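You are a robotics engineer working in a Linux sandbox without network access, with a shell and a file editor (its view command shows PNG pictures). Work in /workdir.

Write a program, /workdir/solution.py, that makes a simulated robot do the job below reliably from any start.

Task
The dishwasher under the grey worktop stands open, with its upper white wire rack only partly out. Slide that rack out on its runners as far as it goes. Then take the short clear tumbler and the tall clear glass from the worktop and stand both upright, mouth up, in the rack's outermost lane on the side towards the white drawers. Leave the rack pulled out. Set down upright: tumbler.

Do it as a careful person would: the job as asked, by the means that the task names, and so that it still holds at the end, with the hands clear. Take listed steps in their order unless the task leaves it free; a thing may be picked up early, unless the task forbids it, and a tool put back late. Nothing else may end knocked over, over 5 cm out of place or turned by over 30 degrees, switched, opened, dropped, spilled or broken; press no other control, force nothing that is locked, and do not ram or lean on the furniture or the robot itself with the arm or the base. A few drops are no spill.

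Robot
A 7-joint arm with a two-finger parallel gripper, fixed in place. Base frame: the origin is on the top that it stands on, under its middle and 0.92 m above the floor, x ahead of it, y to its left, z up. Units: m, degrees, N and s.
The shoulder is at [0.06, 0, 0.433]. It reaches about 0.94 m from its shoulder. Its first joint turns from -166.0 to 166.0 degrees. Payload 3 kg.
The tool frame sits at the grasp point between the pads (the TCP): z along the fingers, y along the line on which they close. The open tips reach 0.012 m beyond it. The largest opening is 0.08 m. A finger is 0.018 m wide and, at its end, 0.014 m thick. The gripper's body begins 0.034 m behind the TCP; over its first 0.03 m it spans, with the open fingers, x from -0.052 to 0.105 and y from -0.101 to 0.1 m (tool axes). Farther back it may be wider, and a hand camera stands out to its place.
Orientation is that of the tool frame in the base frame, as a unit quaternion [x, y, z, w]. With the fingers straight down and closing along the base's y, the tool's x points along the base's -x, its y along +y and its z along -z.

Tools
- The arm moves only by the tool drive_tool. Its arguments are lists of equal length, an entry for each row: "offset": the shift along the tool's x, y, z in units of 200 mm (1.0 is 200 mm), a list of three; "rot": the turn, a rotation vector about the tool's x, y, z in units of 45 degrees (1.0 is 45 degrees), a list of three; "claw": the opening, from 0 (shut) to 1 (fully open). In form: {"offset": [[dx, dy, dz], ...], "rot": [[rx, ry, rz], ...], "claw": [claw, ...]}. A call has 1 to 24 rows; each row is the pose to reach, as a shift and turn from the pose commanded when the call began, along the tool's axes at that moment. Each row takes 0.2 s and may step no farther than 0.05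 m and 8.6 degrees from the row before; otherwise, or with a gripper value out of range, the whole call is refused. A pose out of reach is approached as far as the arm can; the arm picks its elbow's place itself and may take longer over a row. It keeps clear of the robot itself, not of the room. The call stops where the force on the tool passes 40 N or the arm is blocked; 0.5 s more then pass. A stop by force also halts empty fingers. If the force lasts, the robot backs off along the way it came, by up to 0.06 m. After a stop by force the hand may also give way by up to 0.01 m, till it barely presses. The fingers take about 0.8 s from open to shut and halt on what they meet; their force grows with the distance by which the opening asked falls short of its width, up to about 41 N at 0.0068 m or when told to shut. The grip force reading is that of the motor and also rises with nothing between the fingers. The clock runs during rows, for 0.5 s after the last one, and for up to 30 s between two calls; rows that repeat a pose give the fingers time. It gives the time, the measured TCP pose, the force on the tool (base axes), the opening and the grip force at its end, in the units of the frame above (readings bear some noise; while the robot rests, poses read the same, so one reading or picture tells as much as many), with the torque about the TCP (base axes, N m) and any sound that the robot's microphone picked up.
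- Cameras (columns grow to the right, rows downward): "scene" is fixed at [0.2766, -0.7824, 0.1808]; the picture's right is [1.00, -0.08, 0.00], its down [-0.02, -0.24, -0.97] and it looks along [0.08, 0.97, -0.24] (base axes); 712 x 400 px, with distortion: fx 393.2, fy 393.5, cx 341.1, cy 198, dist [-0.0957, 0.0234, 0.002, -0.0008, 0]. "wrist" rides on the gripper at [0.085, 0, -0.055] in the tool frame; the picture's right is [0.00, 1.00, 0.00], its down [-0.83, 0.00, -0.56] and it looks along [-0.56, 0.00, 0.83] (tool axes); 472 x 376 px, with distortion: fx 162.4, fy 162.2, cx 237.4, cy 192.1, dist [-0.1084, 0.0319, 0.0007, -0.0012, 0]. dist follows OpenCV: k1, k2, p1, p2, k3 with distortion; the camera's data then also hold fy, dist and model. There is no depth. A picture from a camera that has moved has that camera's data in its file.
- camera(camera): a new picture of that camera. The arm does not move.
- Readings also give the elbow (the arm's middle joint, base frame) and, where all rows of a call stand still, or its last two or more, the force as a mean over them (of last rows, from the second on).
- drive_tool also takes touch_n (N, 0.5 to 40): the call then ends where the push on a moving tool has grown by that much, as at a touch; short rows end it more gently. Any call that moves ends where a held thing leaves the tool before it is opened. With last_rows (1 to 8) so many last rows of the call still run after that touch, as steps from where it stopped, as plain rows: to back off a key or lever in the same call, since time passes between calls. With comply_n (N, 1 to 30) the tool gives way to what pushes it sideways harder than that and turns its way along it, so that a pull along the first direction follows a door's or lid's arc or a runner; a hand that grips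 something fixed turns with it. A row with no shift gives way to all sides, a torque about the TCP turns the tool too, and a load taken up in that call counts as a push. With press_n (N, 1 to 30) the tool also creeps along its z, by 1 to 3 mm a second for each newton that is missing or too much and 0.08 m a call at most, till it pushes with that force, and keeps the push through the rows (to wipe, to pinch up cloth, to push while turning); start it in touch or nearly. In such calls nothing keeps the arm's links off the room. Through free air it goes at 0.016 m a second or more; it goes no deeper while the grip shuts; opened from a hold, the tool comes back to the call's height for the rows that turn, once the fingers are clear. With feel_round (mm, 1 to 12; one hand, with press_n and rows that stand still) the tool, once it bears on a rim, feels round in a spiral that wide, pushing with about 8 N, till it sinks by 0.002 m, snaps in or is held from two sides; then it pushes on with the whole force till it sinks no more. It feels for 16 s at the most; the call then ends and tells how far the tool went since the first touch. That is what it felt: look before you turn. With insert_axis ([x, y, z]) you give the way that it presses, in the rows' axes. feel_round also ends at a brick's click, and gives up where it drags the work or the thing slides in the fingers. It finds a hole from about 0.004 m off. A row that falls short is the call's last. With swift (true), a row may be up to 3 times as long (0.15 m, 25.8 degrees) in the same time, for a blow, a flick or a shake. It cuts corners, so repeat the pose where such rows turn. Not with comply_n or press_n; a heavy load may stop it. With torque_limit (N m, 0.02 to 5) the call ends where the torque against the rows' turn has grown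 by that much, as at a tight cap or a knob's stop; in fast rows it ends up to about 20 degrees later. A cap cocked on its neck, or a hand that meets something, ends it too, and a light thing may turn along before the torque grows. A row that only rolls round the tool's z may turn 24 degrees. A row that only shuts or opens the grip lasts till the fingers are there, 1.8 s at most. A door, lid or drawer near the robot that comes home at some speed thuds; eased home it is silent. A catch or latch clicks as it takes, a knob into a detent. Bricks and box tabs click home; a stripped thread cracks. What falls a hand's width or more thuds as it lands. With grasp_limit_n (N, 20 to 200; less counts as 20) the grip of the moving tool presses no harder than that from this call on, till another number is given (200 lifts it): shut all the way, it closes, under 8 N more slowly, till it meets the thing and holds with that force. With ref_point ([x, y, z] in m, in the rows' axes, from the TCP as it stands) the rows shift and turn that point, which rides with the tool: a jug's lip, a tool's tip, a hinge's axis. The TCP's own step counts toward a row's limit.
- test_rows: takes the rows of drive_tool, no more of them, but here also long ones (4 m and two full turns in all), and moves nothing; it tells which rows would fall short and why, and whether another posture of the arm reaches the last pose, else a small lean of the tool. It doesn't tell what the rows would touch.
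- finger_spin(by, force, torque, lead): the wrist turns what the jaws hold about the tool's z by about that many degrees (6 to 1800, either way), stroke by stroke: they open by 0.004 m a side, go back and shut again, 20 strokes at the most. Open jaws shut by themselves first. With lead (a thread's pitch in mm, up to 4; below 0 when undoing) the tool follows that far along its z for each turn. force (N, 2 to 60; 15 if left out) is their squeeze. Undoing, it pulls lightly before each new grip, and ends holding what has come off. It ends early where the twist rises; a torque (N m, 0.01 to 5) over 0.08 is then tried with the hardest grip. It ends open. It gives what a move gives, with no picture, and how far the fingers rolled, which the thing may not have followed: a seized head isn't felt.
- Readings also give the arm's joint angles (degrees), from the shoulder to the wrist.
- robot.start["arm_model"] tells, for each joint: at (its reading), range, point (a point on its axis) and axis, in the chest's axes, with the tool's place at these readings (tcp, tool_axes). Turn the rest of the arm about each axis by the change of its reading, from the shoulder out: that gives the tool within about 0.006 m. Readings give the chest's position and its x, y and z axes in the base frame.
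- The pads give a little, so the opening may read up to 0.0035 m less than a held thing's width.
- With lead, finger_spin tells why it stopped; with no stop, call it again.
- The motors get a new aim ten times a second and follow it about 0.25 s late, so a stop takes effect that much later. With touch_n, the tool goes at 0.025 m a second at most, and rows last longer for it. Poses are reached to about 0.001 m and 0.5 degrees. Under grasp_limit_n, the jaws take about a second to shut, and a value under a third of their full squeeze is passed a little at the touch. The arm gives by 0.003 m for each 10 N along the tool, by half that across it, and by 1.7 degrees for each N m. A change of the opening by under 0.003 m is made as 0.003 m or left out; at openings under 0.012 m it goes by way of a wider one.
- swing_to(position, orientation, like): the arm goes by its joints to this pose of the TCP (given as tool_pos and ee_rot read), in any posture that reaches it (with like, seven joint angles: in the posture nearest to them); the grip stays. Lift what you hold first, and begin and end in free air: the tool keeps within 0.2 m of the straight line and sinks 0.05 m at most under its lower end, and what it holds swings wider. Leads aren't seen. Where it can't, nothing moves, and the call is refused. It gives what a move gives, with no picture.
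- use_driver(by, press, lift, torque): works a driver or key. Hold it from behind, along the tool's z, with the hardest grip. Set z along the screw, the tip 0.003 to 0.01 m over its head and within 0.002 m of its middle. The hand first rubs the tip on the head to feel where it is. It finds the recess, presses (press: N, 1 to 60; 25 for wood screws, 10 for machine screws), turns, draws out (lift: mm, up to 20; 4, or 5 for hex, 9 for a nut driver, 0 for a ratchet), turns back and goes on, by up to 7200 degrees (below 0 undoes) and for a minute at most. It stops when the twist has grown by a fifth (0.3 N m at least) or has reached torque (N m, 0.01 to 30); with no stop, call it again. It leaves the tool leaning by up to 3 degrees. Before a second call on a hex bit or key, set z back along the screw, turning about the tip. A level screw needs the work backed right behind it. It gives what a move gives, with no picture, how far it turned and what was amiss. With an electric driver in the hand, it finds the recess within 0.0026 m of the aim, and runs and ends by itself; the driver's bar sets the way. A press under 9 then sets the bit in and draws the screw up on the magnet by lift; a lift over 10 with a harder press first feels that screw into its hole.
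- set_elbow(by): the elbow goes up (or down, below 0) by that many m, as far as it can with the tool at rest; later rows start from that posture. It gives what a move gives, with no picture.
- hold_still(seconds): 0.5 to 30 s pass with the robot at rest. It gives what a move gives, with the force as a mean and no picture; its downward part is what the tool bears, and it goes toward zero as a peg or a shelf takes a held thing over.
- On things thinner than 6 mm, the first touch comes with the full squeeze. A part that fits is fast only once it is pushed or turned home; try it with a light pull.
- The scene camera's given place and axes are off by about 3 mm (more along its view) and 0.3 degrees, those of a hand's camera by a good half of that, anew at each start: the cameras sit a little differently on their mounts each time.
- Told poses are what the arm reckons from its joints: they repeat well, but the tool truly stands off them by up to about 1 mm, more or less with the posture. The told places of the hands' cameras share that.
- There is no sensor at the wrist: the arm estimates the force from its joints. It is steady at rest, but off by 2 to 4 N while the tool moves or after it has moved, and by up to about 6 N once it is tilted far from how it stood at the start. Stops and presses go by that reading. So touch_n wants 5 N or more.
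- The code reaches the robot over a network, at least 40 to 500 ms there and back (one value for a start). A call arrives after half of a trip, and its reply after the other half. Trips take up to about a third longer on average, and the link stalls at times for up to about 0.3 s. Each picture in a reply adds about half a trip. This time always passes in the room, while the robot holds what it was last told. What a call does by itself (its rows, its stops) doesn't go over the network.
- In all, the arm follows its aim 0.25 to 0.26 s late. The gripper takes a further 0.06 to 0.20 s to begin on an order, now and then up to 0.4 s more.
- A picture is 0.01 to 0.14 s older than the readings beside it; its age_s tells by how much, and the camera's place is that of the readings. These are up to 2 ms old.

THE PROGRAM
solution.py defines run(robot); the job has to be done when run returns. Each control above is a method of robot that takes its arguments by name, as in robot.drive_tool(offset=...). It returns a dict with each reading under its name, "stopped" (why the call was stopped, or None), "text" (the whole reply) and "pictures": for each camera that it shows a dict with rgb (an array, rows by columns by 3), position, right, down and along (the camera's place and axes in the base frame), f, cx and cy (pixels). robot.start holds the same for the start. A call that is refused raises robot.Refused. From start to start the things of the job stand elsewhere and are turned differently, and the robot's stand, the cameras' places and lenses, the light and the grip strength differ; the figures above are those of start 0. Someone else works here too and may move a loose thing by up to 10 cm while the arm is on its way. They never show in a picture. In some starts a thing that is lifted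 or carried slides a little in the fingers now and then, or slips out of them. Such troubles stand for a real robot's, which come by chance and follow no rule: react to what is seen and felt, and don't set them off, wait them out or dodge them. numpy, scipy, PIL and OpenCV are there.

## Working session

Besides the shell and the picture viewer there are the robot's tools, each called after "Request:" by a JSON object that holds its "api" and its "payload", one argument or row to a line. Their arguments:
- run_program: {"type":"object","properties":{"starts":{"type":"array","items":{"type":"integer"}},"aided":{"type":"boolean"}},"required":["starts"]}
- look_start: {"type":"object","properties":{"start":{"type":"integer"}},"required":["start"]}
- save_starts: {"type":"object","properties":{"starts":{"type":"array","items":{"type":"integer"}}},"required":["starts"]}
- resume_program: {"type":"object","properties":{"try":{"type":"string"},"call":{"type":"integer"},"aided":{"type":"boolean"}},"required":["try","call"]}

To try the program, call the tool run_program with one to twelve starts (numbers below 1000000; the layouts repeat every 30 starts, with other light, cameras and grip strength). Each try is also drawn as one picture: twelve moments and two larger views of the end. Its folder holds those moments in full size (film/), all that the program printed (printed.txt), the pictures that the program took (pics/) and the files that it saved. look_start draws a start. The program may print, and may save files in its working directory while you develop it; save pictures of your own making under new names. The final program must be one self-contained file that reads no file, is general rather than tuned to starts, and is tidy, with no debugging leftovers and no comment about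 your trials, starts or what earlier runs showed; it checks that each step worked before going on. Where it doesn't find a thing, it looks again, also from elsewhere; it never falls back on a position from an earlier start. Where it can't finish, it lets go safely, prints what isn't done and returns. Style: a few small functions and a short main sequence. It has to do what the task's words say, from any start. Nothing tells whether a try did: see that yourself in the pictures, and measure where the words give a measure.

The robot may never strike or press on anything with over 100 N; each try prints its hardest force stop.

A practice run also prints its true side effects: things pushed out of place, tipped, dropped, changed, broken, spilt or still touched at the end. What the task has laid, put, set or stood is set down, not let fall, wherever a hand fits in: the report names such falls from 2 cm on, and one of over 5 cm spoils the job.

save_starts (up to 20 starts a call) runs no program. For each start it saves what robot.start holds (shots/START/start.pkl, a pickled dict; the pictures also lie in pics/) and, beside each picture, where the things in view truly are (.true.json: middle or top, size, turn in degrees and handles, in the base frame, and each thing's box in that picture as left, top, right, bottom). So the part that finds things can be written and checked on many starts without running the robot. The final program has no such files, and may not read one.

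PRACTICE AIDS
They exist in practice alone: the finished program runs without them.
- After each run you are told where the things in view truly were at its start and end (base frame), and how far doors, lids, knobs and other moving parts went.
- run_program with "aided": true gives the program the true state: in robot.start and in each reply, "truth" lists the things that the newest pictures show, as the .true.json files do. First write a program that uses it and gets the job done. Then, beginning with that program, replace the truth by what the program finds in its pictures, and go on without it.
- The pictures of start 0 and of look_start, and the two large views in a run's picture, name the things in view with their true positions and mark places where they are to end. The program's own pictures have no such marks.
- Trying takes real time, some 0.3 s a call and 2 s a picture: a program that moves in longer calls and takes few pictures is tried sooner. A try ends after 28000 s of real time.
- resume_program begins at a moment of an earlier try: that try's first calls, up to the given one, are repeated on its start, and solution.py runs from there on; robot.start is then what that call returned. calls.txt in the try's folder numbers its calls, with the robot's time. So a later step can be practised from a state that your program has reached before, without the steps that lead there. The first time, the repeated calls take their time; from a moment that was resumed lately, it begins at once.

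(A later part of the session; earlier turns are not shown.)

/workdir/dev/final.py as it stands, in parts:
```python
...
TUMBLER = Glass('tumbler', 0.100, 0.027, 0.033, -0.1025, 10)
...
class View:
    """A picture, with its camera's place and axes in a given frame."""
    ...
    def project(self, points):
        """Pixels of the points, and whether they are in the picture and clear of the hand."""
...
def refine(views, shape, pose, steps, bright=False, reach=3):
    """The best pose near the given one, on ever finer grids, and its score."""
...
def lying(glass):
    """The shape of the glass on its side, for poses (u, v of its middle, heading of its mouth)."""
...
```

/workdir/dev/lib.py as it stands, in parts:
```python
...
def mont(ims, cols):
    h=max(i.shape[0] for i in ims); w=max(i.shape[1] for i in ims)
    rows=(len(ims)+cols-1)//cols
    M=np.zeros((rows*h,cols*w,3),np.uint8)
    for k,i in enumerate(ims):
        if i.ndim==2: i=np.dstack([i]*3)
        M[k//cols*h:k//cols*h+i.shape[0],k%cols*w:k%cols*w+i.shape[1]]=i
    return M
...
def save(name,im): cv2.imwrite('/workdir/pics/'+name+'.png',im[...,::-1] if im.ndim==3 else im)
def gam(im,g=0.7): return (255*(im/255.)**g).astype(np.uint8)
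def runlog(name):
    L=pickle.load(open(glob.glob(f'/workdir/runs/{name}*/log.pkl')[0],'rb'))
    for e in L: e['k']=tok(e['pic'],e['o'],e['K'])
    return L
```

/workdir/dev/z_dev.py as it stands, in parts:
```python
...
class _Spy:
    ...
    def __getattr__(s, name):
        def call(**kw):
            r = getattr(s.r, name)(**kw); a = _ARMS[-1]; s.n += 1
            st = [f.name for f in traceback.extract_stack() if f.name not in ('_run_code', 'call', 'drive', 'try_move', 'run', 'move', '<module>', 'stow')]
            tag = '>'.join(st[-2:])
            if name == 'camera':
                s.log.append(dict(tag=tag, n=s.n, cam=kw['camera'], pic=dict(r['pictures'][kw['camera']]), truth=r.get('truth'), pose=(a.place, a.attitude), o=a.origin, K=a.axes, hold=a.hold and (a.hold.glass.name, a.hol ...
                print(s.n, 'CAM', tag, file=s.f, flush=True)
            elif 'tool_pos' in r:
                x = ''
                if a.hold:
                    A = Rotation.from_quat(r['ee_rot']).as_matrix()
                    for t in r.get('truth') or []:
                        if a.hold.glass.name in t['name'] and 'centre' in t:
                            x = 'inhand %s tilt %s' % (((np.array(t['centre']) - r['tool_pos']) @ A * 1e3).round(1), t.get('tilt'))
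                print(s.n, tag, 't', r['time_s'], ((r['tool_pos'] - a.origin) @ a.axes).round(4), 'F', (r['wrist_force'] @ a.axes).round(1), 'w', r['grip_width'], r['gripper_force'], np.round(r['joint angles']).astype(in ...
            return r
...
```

```bash
cd /workdir; sed -n '36,150p' runs/011_start16/trace.txt | grep -v CAM | cut -c1-210 | head -95
```

```text
   fit pull_rack see_rack [ 0.001 -0.259  0.32 ] 0.32
35 park>rise t 57.2 [-0.0805 -0.1609 -0.0601] F [-0.2 -0.3 -0.4] w 0.08 0.0 [ 49  58   0 124  -8  -1 -33]  
36 _run_module_as_main>park t 59.0 [ 0.0195 -0.1392  0.0999] F [-1.   0.7 -1.8] w 0.08 0.1 [ 56  36   2 125  -4  19 -28]  
37 _run_module_as_main>park t 61.1 [0.0803 0.0203 0.3003] F [-0.3 -0.9 -0.1] w 0.08 0.0 [ 67   9  10 129  -3  43 -11]  
38 _run_module_as_main>survey t 63.0 [0.0489 0.2203 0.3203] F [ 0.5 -0.   0.6] w 0.08 0.0 [ 78  11  21 120  -1  70  10]  
40 _run_module_as_main>survey t 65.9 [0.0499 0.5588 0.3213] F [-0.5  0.  -1.4] w 0.08 0.0 [105  36  28  86  -3  77  42]  
42 _run_module_as_main>survey t 67.8 [0.1444 0.5586 0.3209] F [ 0.6 -0.1 -0.4] w 0.08 0.1 [108  44  24  72 -12  73  40]  stopped in row 4: the arm was blocked (arm near the robot's body); the
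43 recover>set_claw t 69.7 [0.1436 0.5593 0.3213] F [ 0.3 -0.7 -0.3] w 0.08 0.1 [108  44  24  72 -12  73  40]  
44 park>rise t 70.7 [0.1436 0.5593 0.3213] F [ 0.3 -0.9 -0.2] w 0.08 0.0 [108  44  24  72 -12  73  40]  
45 _run_module_as_main>park t 75.0 [0.0801 0.0209 0.2989] F [ 0.8 -0.3 -0.5] w 0.08 0.0 [ 62   9  15 128  -3  43 -11]  
46 _run_module_as_main>survey t 77.5 [0.0113 0.1787 0.32  ] F [ 0.9 -0.  -0.2] w 0.08 0.0 [ 70   4  24 128   0  67   5]  
48 _run_module_as_main>survey t 80.5 [0.0092 0.5201 0.3198] F [ 1.3  0.1 -0.9] w 0.08 0.1 [ 99  26  31 102  -1  71  40]  
50 _run_module_as_main>survey t 83.1 [0.1592 0.5203 0.3205] F [ 0.3 -0.7 -0.9] w 0.08 0.0 [103  37  24  85 -16  61  41]  
52 _run_module_as_main>survey t 86.1 [0.1582 0.1797 0.3194] F [ 0.2  0.6 -0.9] w 0.08 0.1 [ 73  18  22 114  -8  50   9]  
   fit survey find_standing [-0.0413  0.3094] 0.54
   fit survey find_standing [-0.0361  0.2118] 0.4
   fit survey find_standing [-0.0413  0.3094] 0.54
   fit survey find_standing [-0.0361  0.2118] 0.4
   plan tumbler [-0.041  0.309] lean 10 hd -45 gap 0.027
54 pick_up>rise t 89.9 [0.1583 0.1802 0.3193] F [ 0.4  0.8 -1.1] w 0.08 0.0 [ 73  18  22 114  -8  50  10]  
55 _run_module_as_main>pick_up t 92.1 [-0.0417  0.3093  0.2503] F [ 1.1 -1.  -0.6] w 0.08 0.0 [ 86   0  28 151 -21  27  87]  
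   fit look_again find_standing [-0.0448  0.3108] 0.57
   fit look_again find_standing [-0.037   0.2125] 0.4
   plan tumbler [-0.045  0.311] lean 10 hd -45 gap 0.027
57 _run_module_as_main>pick_up t 94.5 [-0.044   0.31    0.2109] F [-0.3 -0.5 -0.6] w 0.08 0.2 [ 85   7  26 151 -34  22  97]  
58 _run_module_as_main>pick_up t 95.7 [-0.0448  0.3114  0.1435] F [ 0.6 -0.8 -0.6] w 0.08 0.1 [ 95  20  13 146 -53  16 114]  
   fit look_again find_standing [-0.041   0.3095] 0.5
   fit look_again find_standing [-0.0344  0.2152] 0.33
60 _run_module_as_main>pick_up t 97.1 [-0.0403  0.3096  0.1291] F [-0.  -0.1 -0.4] w 0.08 0.2 [ 97  23  11 144 -56  16 116]  
61 _run_module_as_main>pick_up t 100.0 [-0.0416  0.3103  0.0793] F [ 1.1 -0.4  0.3] w 0.08 0.0 [117  32  -9 141 -53   5 117]  
62 pick_up>set_claw t 102.2 [-0.0417  0.3101  0.0794] F [ 1.1 -0.1  0.9] w 0.0645 40.0 [117  32  -9 141 -53   5 117]  
63 _run_module_as_main>carry_off t 105.8 [-0.0413  0.3095  0.2571] F [ 1.5 -0.7 -0.5] w 0.0 1.6 [108  -2   5 152 -19  28  85] inhand [ 60.5 -85.8 218.7] tilt 86 stopped in row 9: the held thing left the tool; t
64 recover>set_claw t 108.4 [-0.0412  0.3095  0.257 ] F [ 1.4 -0.7 -0.7] w 0.08 0.0 [108  -1   5 152 -20  28  86]  
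65 park>rise t 109.3 [-0.0412  0.3095  0.257 ] F [ 1.4 -0.7 -0.7] w 0.08 0.1 [108  -1   5 152 -20  28  86]  
66 _run_module_as_main>park t 111.8 [0.0794 0.0192 0.2996] F [ 1.1 -0.4 -1.5] w 0.08 0.1 [ 86   9  -9 129   2  43 -15]  
67 _run_module_as_main>survey t 113.9 [0.0498 0.2214 0.32  ] F [ 0.3 -0.3 -1.7] w 0.08 0.0 [100  11  -2 119   3  70   6]  
69 _run_module_as_main>survey t 117.5 [0.05   0.559  0.3204] F [ 0.5  0.5 -1.2] w 0.08 0.0 [108  35  24  86  -1  77  40]  
71 _run_module_as_main>survey t 119.4 [0.2004 0.5592 0.3193] F [ 1.   0.6 -0.7] w 0.08 0.0 [109  50  23  61 -18  72  40]  
73 _run_module_as_main>survey t 122.3 [0.1994 0.221  0.3211] F [ 1.1 -0.1 -0.8] w 0.08 0.1 [ 75  25  25 103 -13  54  15]  
   fit survey find_standing [0.2656 0.6967] 0.18
   fit survey find_standing [-0.0418  0.2105] 0.23
   fit survey find_standing [-0.0418  0.2105] 0.23
   fit survey find_standing [0.2656 0.6967] 0.18
75 recover>set_claw t 138.7 [0.1995 0.221  0.3208] F [ 0.9 -1.  -0.9] w 0.08 0.0 [ 75  26  25 103 -13  54  15]  
76 park>rise t 139.6 [0.1995 0.221  0.3208] F [ 0.8 -1.1 -1.1] w 0.08 0.1 [ 75  26  25 103 -13  54  15]  
77 _run_module_as_main>park t 141.6 [0.0799 0.0189 0.2993] F [ 1.7 -0.3 -0.9] w 0.08 0.0 [ 55   9  22 129  -5  42 -10]  
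78 _run_module_as_main>survey t 143.5 [0.0091 0.1805 0.32  ] F [ 1.2  0.1 -0.6] w 0.08 0.0 [ 64   4  31 129  -1  68   5]  
80 _run_module_as_main>survey t 146.4 [0.0091 0.5205 0.3208] F [ 1.6 -0.4 -0.1] w 0.08 0.1 [ 93  28  39 102  -5  72  42]  
82 _run_module_as_main>survey t 148.3 [0.1605 0.5191 0.3209] F [ 0.7 -0.3 -1.3] w 0.08 0.1 [ 98  39  31  84 -21  63  43]  
84 _run_module_as_main>survey t 151.2 [0.159  0.1792 0.3204] F [ 0.1  0.5 -1.3] w 0.08 0.0 [ 66  19  29 114 -12  50  11]  
   fit survey find_standing [-0.1041  0.2107] 0.17
   fit survey find_standing [-0.0359  0.2117] 0.4
   fit survey find_standing [-0.0359  0.2117] 0.4
   fit survey find_standing [-0.1041  0.2107] 0.17
   plan tumbler [ -0.212   0.152 275.25 ] lean -90 hd 95 gap 0.051
86 pick_up>rise t 161.3 [0.1589 0.1794 0.3207] F [ 0.1 -0.1 -1.3] w 0.08 0.1 [ 66  19  29 114 -12  50  12]  
87 _run_module_as_main>pick_up t 164.8 [-0.0803  0.1431  0.2497] F [-0.  -0.4  0. ] w 0.08 0.1 [  61  -12   32  163   14   28 -105]  
   fit look_again find_standing [-0.0335  0.2119] 0.31
   plan tumbler [-0.191  0.024 91.2  ] lean -90 hd -89 gap 0.129
89 pick_up>rise t 167.0 [-0.08    0.143   0.2497] F [-0.1 -0.4 -0.3] w 0.08 0.0 [  61  -12   32  162   14   28 -105]  
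90 _run_module_as_main>pick_up t 173.1 [-0.0799  0.0484  0.2504] F [ 0.8 -0.  -0.4] w 0.08 0.1 [ 156  -99  -85  153  -90  100 -209]  
91 _run_module_as_main>pick_up t 174.0 [-0.0794  0.0494  0.2506] F [ 0.8 -0.4  0.1] w 0.08 0.1 [ 156  -99  -85  153  -90  100 -209]  
92 _run_module_as_main>pick_up t 175.0 [-0.0793  0.0508  0.2505] F [ 1.2 -1.5 -1.4] w 0.08 0.1 [ 157  -98  -85  153  -90  100 -209]  
93 _run_module_as_main>pick_up t 175.9 [-0.0795  0.0506  0.2505] F [ 1.3 -1.6 -1.4] w 0.08 0.1 [ 157  -98  -85  153  -90  100 -209]  
94 recover>set_claw t 177.8 [-0.0795  0.0505  0.2505] F [ 1.3 -1.7 -1.3] w 0.08 0.1 [ 157  -98  -85  153  -90  100 -209]  
95 park>rise t 178.8 [-0.0795  0.0506  0.2505] F [ 1.3 -1.5 -1.3] w 0.08 0.0 [ 157  -98  -85  153  -90  100 -209]  
96 _run_module_as_main>park t 179.8 [-0.0789  0.0514  0.251 ] F [ 1.2 -0.4 -0.9] w 0.08 0.1 [ 157  -98  -85  152  -89  100 -209]  
97 _run_module_as_main>park t 180.7 [-0.0782  0.0521  0.2511] F [ 0.8 -0.6 -1.3] w 0.08 0.0 [ 157  -98  -85  152  -90  100 -209]  
98 _run_module_as_main>park t 181.7 [-0.0775  0.0537  0.2514] F [-0.  -0.5 -0.2] w 0.08 0.0 [ 158  -99  -85  152  -90  101 -209]  
99 recover>set_claw t 183.7 [-0.0776  0.0538  0.2514] F [-0.1 -0.7 -0.2] w 0.08 0.0 [ 158  -99  -85  152  -90  101 -209]  
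100 park>rise t 184.6 [-0.0776  0.0538  0.2514] F [-0.1 -0.6 -0.1] w 0.08 0.0 [ 158  -99  -85  152  -90  101 -209]  
101 _run_module_as_main>park t 185.6 [-0.0768  0.0543  0.2517] F [ 0.8 -0.3  0.4] w 0.08 0.0 [ 158  -99  -85  152  -90  101 -209]  
102 _run_module_as_main>park t 186.5 [-0.0761  0.0551  0.2528] F [ 0.8 -0.1  0.1] w 0.08 0.0 [ 158  -99  -85  152  -90  101 -209]  
103 _run_module_as_main>park t 187.5 [-0.0751  0.0557  0.2525] F [ 0.9  0.3 -0.5] w 0.08 0.1 [ 159  -98  -85  152  -90  101 -209]  
104 recover>set_claw t 189.4 [-0.0751  0.0557  0.2525] F [ 0.7  0.4 -0.6] w 0.08 0.0 [ 159  -98  -85  152  -90  101 -209]  
105 park>rise t 190.4 [-0.0751  0.0557  0.2525] F [ 0.9  0.4 -0.5] w 0.08 0.1 [ 159  -98  -85  152  -90  101 -209]  
106 _run_module_as_main>park t 191.3 [-0.0745  0.0565  0.2525] F [ 0.7  0.3 -0.8] w 0.08 0.0 [ 159  -98  -85  152  -90  101 -209]  
107 _run_module_as_main>park t 192.3 [-0.0733  0.0575  0.2531] F [-0.2 -0.7 -0.2] w 0.08 0.1 [ 159  -98  -85  152  -90  101 -209]  
108 _run_module_as_main>park t 193.3 [-0.0728  0.0583  0.2531] F [-0.2 -1.1 -0.2] w 0.08 0.0 [ 160  -98  -85  152  -90  101 -209]  
109 recover>set_claw t 195.2 [-0.0728  0.0583  0.2531] F [-0.2 -1.2 -0.4] w 0.08 0.0 [ 160  -98  -85  152  -90  101 -209]  
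110 park>rise t 196.2 [-0.0728  0.0583  0.2531] F [-0.2 -0.8 -0.3] w 0.08 0.1 [ 160  -98  -85  152  -90  101 -209]  
111 _run_module_as_main>park t 197.2 [-0.072   0.0589  0.2541] F [ 0.1 -0.6  0. ] w 0.08 0.0 [ 160  -98  -84  152  -89  101 -209]  
112 _run_module_as_main>park t 198.1 [-0.0712  0.0599  0.254 ] F [ 0.   0.8 -1.1] w 0.08 0.0 [ 160  -98  -84  151  -89  102 -209]  
113 _run_module_as_main>park t 199.0 [-0.0711  0.061   0.2539] F [-0.7  0.3 -1.1] w 0.08 0.1 [ 161  -99  -84  151  -90  102 -209]  
114 recover>set_claw t 201.0 [-0.0712  0.061   0.2539] F [-0.6  0.5 -1. ] w 0.08 0.0 [ 161  -99  -84  151  -90  102 -209]  
115 park>rise t 201.9 [-0.0712  0.061   0.2539] F [-0.7  0.3 -1.1] w 0.08 0.1 [ 161  -99  -84  151  -90  102 -209]  
116 _run_module_as_main>park t 202.9 [-0.0703  0.0617  0.2551] F [-0.4  0.2 -0.5] w 0.08 0.1 [ 161  -99  -84  151  -90  102 -209]  
117 _run_module_as_main>park t 203.8 [-0.0697  0.0627  0.2551] F [-0.6 -0.4  0.2] w 0.08 0.0 [ 161  -99  -84  151  -90  102 -209]  
118 _run_module_as_main>park t 204.9 [-0.0691  0.0631  0.2555] F [ 0.3  0.3 -0.9] w 0.08 0.0 [ 162  -98  -84  151  -90  102 -209]  
119 recover>set_claw t 206.9 [-0.069   0.0632  0.2554] F [ 0.2  0.4 -0.8] w 0.08 0.1 [ 162  -98  -84  151  -90  102 -209]  
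120 park>rise t 207.8 [-0.069   0.0632  0.2554] F [ 0.2  0.4 -1.1] w 0.08 0.1 [ 162  -98  -84  151  -90  102 -209]  
121 _run_module_as_main>park t 208.8 [-0.0684  0.064   0.2554] F [ 1.1  0.4 -1. ] w 0.08 0.0 [ 162  -98  -84  151  -90  102 -209]  
122 _run_module_as_main>park t 209.8 [-0.0678  0.0646  0.2564] F [ 0.2 -1.1 -1.2] w 0.08 0.1 [ 162  -98  -84  151  -89  102 -209]  
123 _run_module_as_main>park t 210.8 [-0.067   0.0654  0.2563] F [ 0.2 -0.8 -1.1] w 0.08 0.1 [ 162  -99  -84  151  -90  103 -209]  
124 recover>set_claw t 212.7 [-0.0671  0.0655  0.2563] F [ 0.2 -0.9 -1.2] w 0.08 0.1 [ 162  -99  -84  151  -90  103 -209]  
```

```bash
cd /workdir; grep -E 'fit|plan|lower|let_go|carry|set_in' runs/011_start29/trace.txt | cut -c1-200
```

```text
   fit run find_rack [-0.0102 -0.0034  0.0375] 0.74
   fit find_rack see_rack [0.0008 0.0016 0.17  ] 0.72
   fit pull_rack see_rack [-0.0002 -0.2587 -0.05  ] 0.72
   fit survey find_standing [0.2556 0.2096] 0.39
   fit survey find_standing [0.3211 0.4932] 0.4
   fit survey find_standing [0.3211 0.4932] 0.4
   fit survey find_standing [0.2556 0.2096] 0.39
   plan tumbler [0.256 0.21 ] lean 0 hd 0 gap 0.046
   fit look_again find_standing [0.2538 0.2085] 0.54
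   fit look_again find_standing [0.3216 0.4935] 0.44
   plan tumbler [0.254 0.209] lean 0 hd 0 gap 0.048
   fit look_again find_standing [0.2552 0.2093] 0.5
   fit look_again find_standing [0.3205 0.4914] 0.26
57 _run_module_as_main>carry_off t 81.3 [0.255  0.2084 0.1148] F [ 1.3  0.9 -1.7] w 0.0652 38.7 [  6  38  -5 115   7  26  -3] inhand [ 0.7 -0.7 24.8] tilt 0 
58 _run_module_as_main>carry_off t 83.9 [ 0.1401 -0.06    0.1145] F [ 0.6  1.3 -1.4] w 0.0652 39.3 [-23  33  -5 126   8  20 -34] inhand [ 1.  -0.8 24.5] tilt 0 
59 _run_module_as_main>set_in_lane t 86.1 [-0.0492 -0.1705  0.0599] F [ 0.9  1.7 -1.6] w 0.0652 39.1 [-49  36  -2 137   6   7 -57] inhand [ 1.2 -1.  24.9] tilt 0 
60 _run_module_as_main>set_in_lane t 88.3 [-0.1894 -0.1689 -0.0988] F [ 0.5  0.6 -1.6] w 0.0652 39.1 [-68  63  -1 130  -2 -14 -66] inhand [ 1.  -1.  24.2] tilt 0 
61 _run_module_as_main>set_in_lane t 89.8 [-0.1908 -0.1027 -0.1194] F [ 0.8  1.3 -1.4] w 0.0652 39.1 [-64  68   0 135   0 -24 -64] inhand [ 0.8 -0.2 24.6] tilt 0 
62 set_in_lane>lower t 95.2 [-0.1892 -0.1028 -0.1676] F [ 0.9  1.  -1.3] w 0.0652 39.1 [-64  77   1 127   3 -24 -67] inhand [ 1.4 -0.1 24.4] tilt 0 
63 set_in_lane>lower t 100.5 [-0.1896 -0.1024 -0.215 ] F [ 0.3  1.5 -1.7] w 0.0652 38.9 [-64  85   1 118   2 -23 -66] inhand [ 1.  -0.5 25. ] tilt 0 
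64 set_in_lane>lower t 106.0 [-0.1903 -0.102  -0.2614] F [-4.4  0.9  0.1] w 0.0652 38.2 [-64  93   0 108   2 -22 -66] inhand [ 1.3 -0.9 24.6] tilt 0 
65 set_in_lane>lower t 108.0 [-0.1906 -0.1025 -0.2712] F [-3.1  0.4  0.3] w 0.0652 38.9 [-64  95   0 106   2 -21 -65] inhand [ 1.  -0.4 24.8] tilt 0 stopped in row 7: the force on the tool changed by 
66 lower>nudge t 109.2 [-0.1906 -0.1025 -0.2716] F [-8.4  0.1  5.8] w 0.0652 38.9 [-64  95   0 106   2 -21 -65] inhand [ 1.  -0.4 24.4] tilt 0 
67 lower>nudge t 110.4 [-0.1906 -0.1026 -0.2716] F [-9.3  1.2 11.8] w 0.0652 38.5 [-64  95   0 106   1 -21 -65] inhand [ 1.1 -0.3 24.4] tilt 0 
68 let_go>nudge t 111.6 [-0.1906 -0.1028 -0.2716] F [-7.8 -0.2  6.3] w 0.0652 38.3 [-64  95   0 106   1 -21 -65] inhand [ 1.1 -1.1 24.4] tilt 0 
69 let_go>set_claw t 114.0 [-0.1906 -0.1028 -0.2715] F [0.1 0.1 0.8] w 0.0801 0.1 [-64  95   0 106   1 -21 -65]  
70 set_in_lane>let_go t 116.2 [-0.1883 -0.1023 -0.2036] F [ 0.6  0.3 -0.3] w 0.0801 0.0 [-64  83   0 120   1 -23 -64]  
71 set_in_lane>let_go t 117.0 [-0.19   -0.103  -0.2013] F [1.  0.3 0.3] w 0.0801 0.0 [-64  83   0 121   1 -24 -64]  
   fit stow stands_in_lane [-0.1903 -0.0993] 0.32
   plan tall glass [0.322 0.494] lean 30 hd 0 gap 0.016
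   fit look_again find_standing [0.3227 0.4928] 0.55
   plan tall glass [0.323 0.493] lean 30 hd 0 gap 0.015
   fit look_again find_standing [0.3211 0.4933] 0.63
88 _run_module_as_main>carry_off t 140.8 [0.3106 0.4937 0.1774] F [ 0.3 -0.5 -1.2] w 0.063 39.3 [ 33  43 -11 104 -39   8  63] inhand [31.8 -1.  52.5] tilt 1 
89 _run_module_as_main>carry_off t 145.4 [ 0.1394 -0.0608  0.1772] F [-0.3 -0.2 -1.7] w 0.063 38.7 [-36  33  -9 126 -85 -25  47] inhand [32.3 -1.1 53.2] tilt 1 
90 _run_module_as_main>set_in_lane t 148.1 [-0.0503 -0.1688  0.06  ] F [ 0.  -1.3 -3. ] w 0.063 39.2 [-86  50  12 132 -72 -22  -7] inhand [33.  -1.7 52.5] tilt 1 
91 _run_module_as_main>set_in_lane t 150.0 [-0.1893 -0.1703 -0.0375] F [-0.7 -1.  -2.2] w 0.063 39.4 [-110   66   12  128  -75  -19  -31] inhand [33.3 -1.6 53. ] tilt 1 
92 _run_module_as_main>set_in_lane t 150.8 [-0.1894 -0.1737 -0.0565] F [-0.6 -0.6 -2.9] w 0.063 38.8 [-110   69   12  124  -75  -19  -32] inhand [33.2 -1.2 53. ] tilt 1 
93 set_in_lane>lower t 156.2 [-0.1892 -0.1739 -0.104 ] F [-0.5 -1.6 -1.4] w 0.063 39.2 [-109   77   11  117  -74  -19  -34] inhand [33.1 -1.  52.5] tilt 1 
94 set_in_lane>lower t 161.6 [-0.1902 -0.174  -0.1521] F [-0.7 -1.1 -1.7] w 0.063 38.6 [-113   86   13  108  -78  -15  -35] inhand [33.6 -0.9 53.3] tilt 1 
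95 set_in_lane>lower t 167.0 [-0.1896 -0.1742 -0.1988] F [ 0.5 -1.3 -1.9] w 0.063 38.6 [-120   96   18  101  -75   -9  -45] inhand [32.9 -1.7 52.8] tilt 1 
96 set_in_lane>lower t 169.3 [-0.1896 -0.1748 -0.2086] F [ 0.8 -1.7 -1.9] w 0.063 38.9 [-121   98   19  100  -75   -7  -48] inhand [33.8 -1.1 52.5] tilt 1 stopped in row 8: the force on the tool chang
97 lower>nudge t 170.5 [-0.1898 -0.1744 -0.2086] F [ 1.1 -2.7  3.5] w 0.063 38.8 [-121   98   19  100  -75   -7  -48] inhand [33.7 -1.5 52.6] tilt 1 
98 lower>nudge t 171.7 [-0.1896 -0.1749 -0.2087] F [ 0.7 -1.2  7.2] w 0.063 38.5 [-122   98   19  100  -74   -7  -48] inhand [33.7 -1.2 52.5] tilt 1 
99 let_go>nudge t 172.9 [-0.1896 -0.1749 -0.2087] F [ 1.  -2.   6.1] w 0.063 39.1 [-122   98   19  100  -74   -7  -48] inhand [33.7 -1.2 52.5] tilt 1 
100 let_go>set_claw t 175.5 [-0.1895 -0.1745 -0.2088] F [ 0.4 -0.7  0.3] w 0.0798 0.2 [-121   98   19  100  -74   -7  -48]  
101 set_in_lane>let_go t 177.7 [-0.1898 -0.1743 -0.141 ] F [ 0.2 -0.5  1.6] w 0.0798 0.0 [-113   84   14  112  -73  -15  -39]  
102 set_in_lane>let_go t 178.5 [-0.1892 -0.1741 -0.1389] F [ 0.3 -0.9  0.9] w 0.0798 0.0 [-112   84   12  112  -72  -17  -39]  
   fit stow stands_in_lane [-0.1907 -0.174 ] 0.41
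```

```bash
cd /workdir/dev; sed -i "s/('_run_code', 'call',/('_run_code', '_run_module_as_main', 'call',/" z_dev.py; cat > k8.py <<'E'
from lib import *
L=runlog('011_start16')
ims=[gam(e['pic']['rgb']) for e in L if e['n']>66]
print([(e['n'],e['tag']) for e in L if e['n']>66])
e=L[-1]; print([(t['name'],((t['centre']-e['o'])@e['K']).round(3),t.get('yaw'),t.get('tilt'),t.get('size'),[k for k in t]) for t in e['truth'] if 'tumbler' in t['name']])
save('a',mont(ims,3))
E
python3 k8.py
```

```text
[(68, 'survey>look'), (70, 'survey>look'), (72, 'survey>look'), (74, 'survey>look'), (79, 'survey>look'), (81, 'survey>look'), (83, 'survey>look'), (85, 'survey>look'), (88, 'look_again>look')]
[('plain tumbler', array([-0.116,  0.266,  0.03 ]), -145.0, 87, [0.068, 0.065, 0.1], ['name', 'centre', 'size', 'yaw', 'tilt', 'foot_top_z'])]
```

View /workdir/pics/a.png

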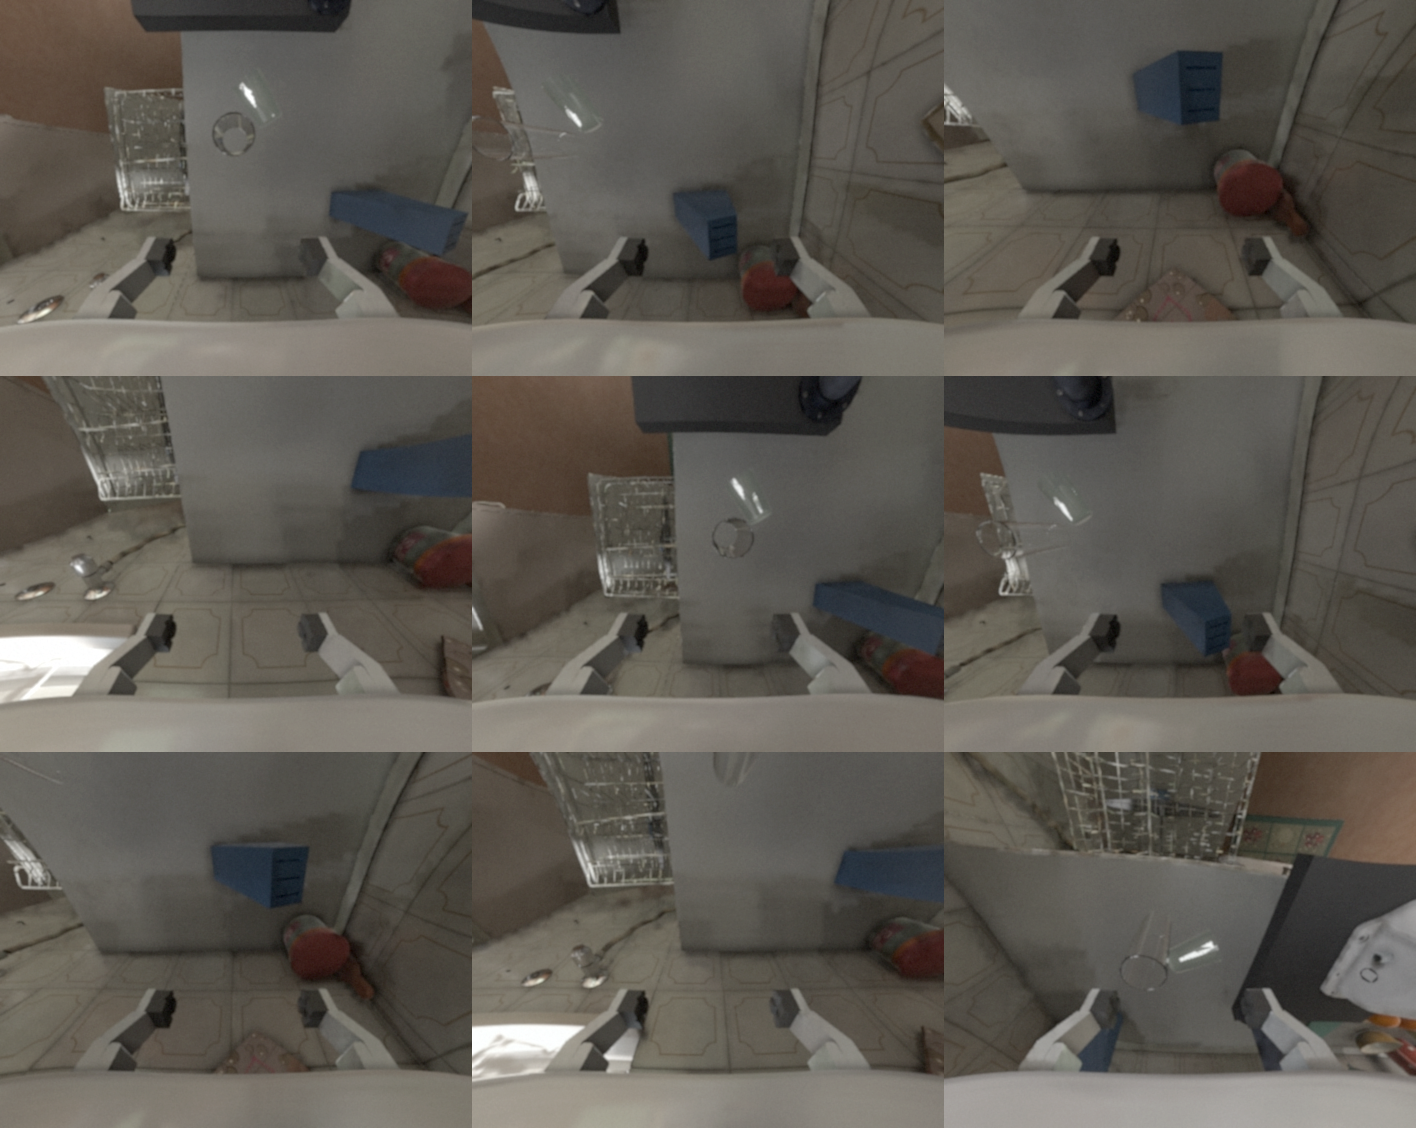

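```bash
cd /workdir/dev; cat > t4.py <<'E'
from lib import *
exec(open('final.py').read())
L=runlog('011_start16'); V={e['n']:View(e['pic'],True,e['o'],e['K']) for e in L if e['cam']=='wrist'}
ims=[]
for ns in ((68,70,72,74),(79,81,83,85),(88,)):
    vv=[V[n] for n in ns]
    for hd in (30,210):
        p,sc=refine(vv,lying(TUMBLER),np.array([-0.116,0.266,hd]),(0.002,0.002,5)); print(ns,p,round(sc,2))
    p,sc=refine(vv,lying(TUMBLER),np.array([-0.116,0.266,210]),(0.002,0.002,5))
    v=vv[0]; c=v.project(np.array([-0.116,0.266,0.03]))[0].round().astype(int); k=5
    rgb=v.rgb[c[1]-45:c[1]+45,c[0]-45:c[0]+45]; lg=np.log(rgb+12); g=lg[...,1]-(lg[...,0]+lg[...,2])/2; gr=lg[...,1]-lg[...,0]
    up=lambda a:cv2.resize(np.clip(a,0,255).astype(np.uint8),None,fx=k,fy=k,interpolation=cv2.INTER_CUBIC)
    a=up(128+500*(lg-np.median(lg,axis=(0,1)))); b=a.copy()
    for q in v.project(lying(TUMBLER)(p[None],v)[0][0])[0]: cv2.circle(b,tuple(((q-c+45+.5)*k).astype(int).tolist()),2,(255,0,0),-1)
    ims+=[a,b,up(128+2000*cv2.GaussianBlur(gr-np.median(gr),(0,0),1))]
save('a',mont(ims,3))
E
python3 t4.py
```

```text
(68, 70, 72, 74) [-0.116   0.2628 40.    ] 0.19
(68, 70, 72, 74) [ -0.1205   0.2717 210.    ] 0.13
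(79, 81, 83, 85) [-0.1135  0.2637 24.25  ] 0.19
(79, 81, 83, 85) [ -0.1169   0.2614 217.75  ] 0.17
(88,) [-0.1167  0.2659  6.75  ] 0.26
(88,) [ -0.1209   0.2616 208.    ] 0.28
```

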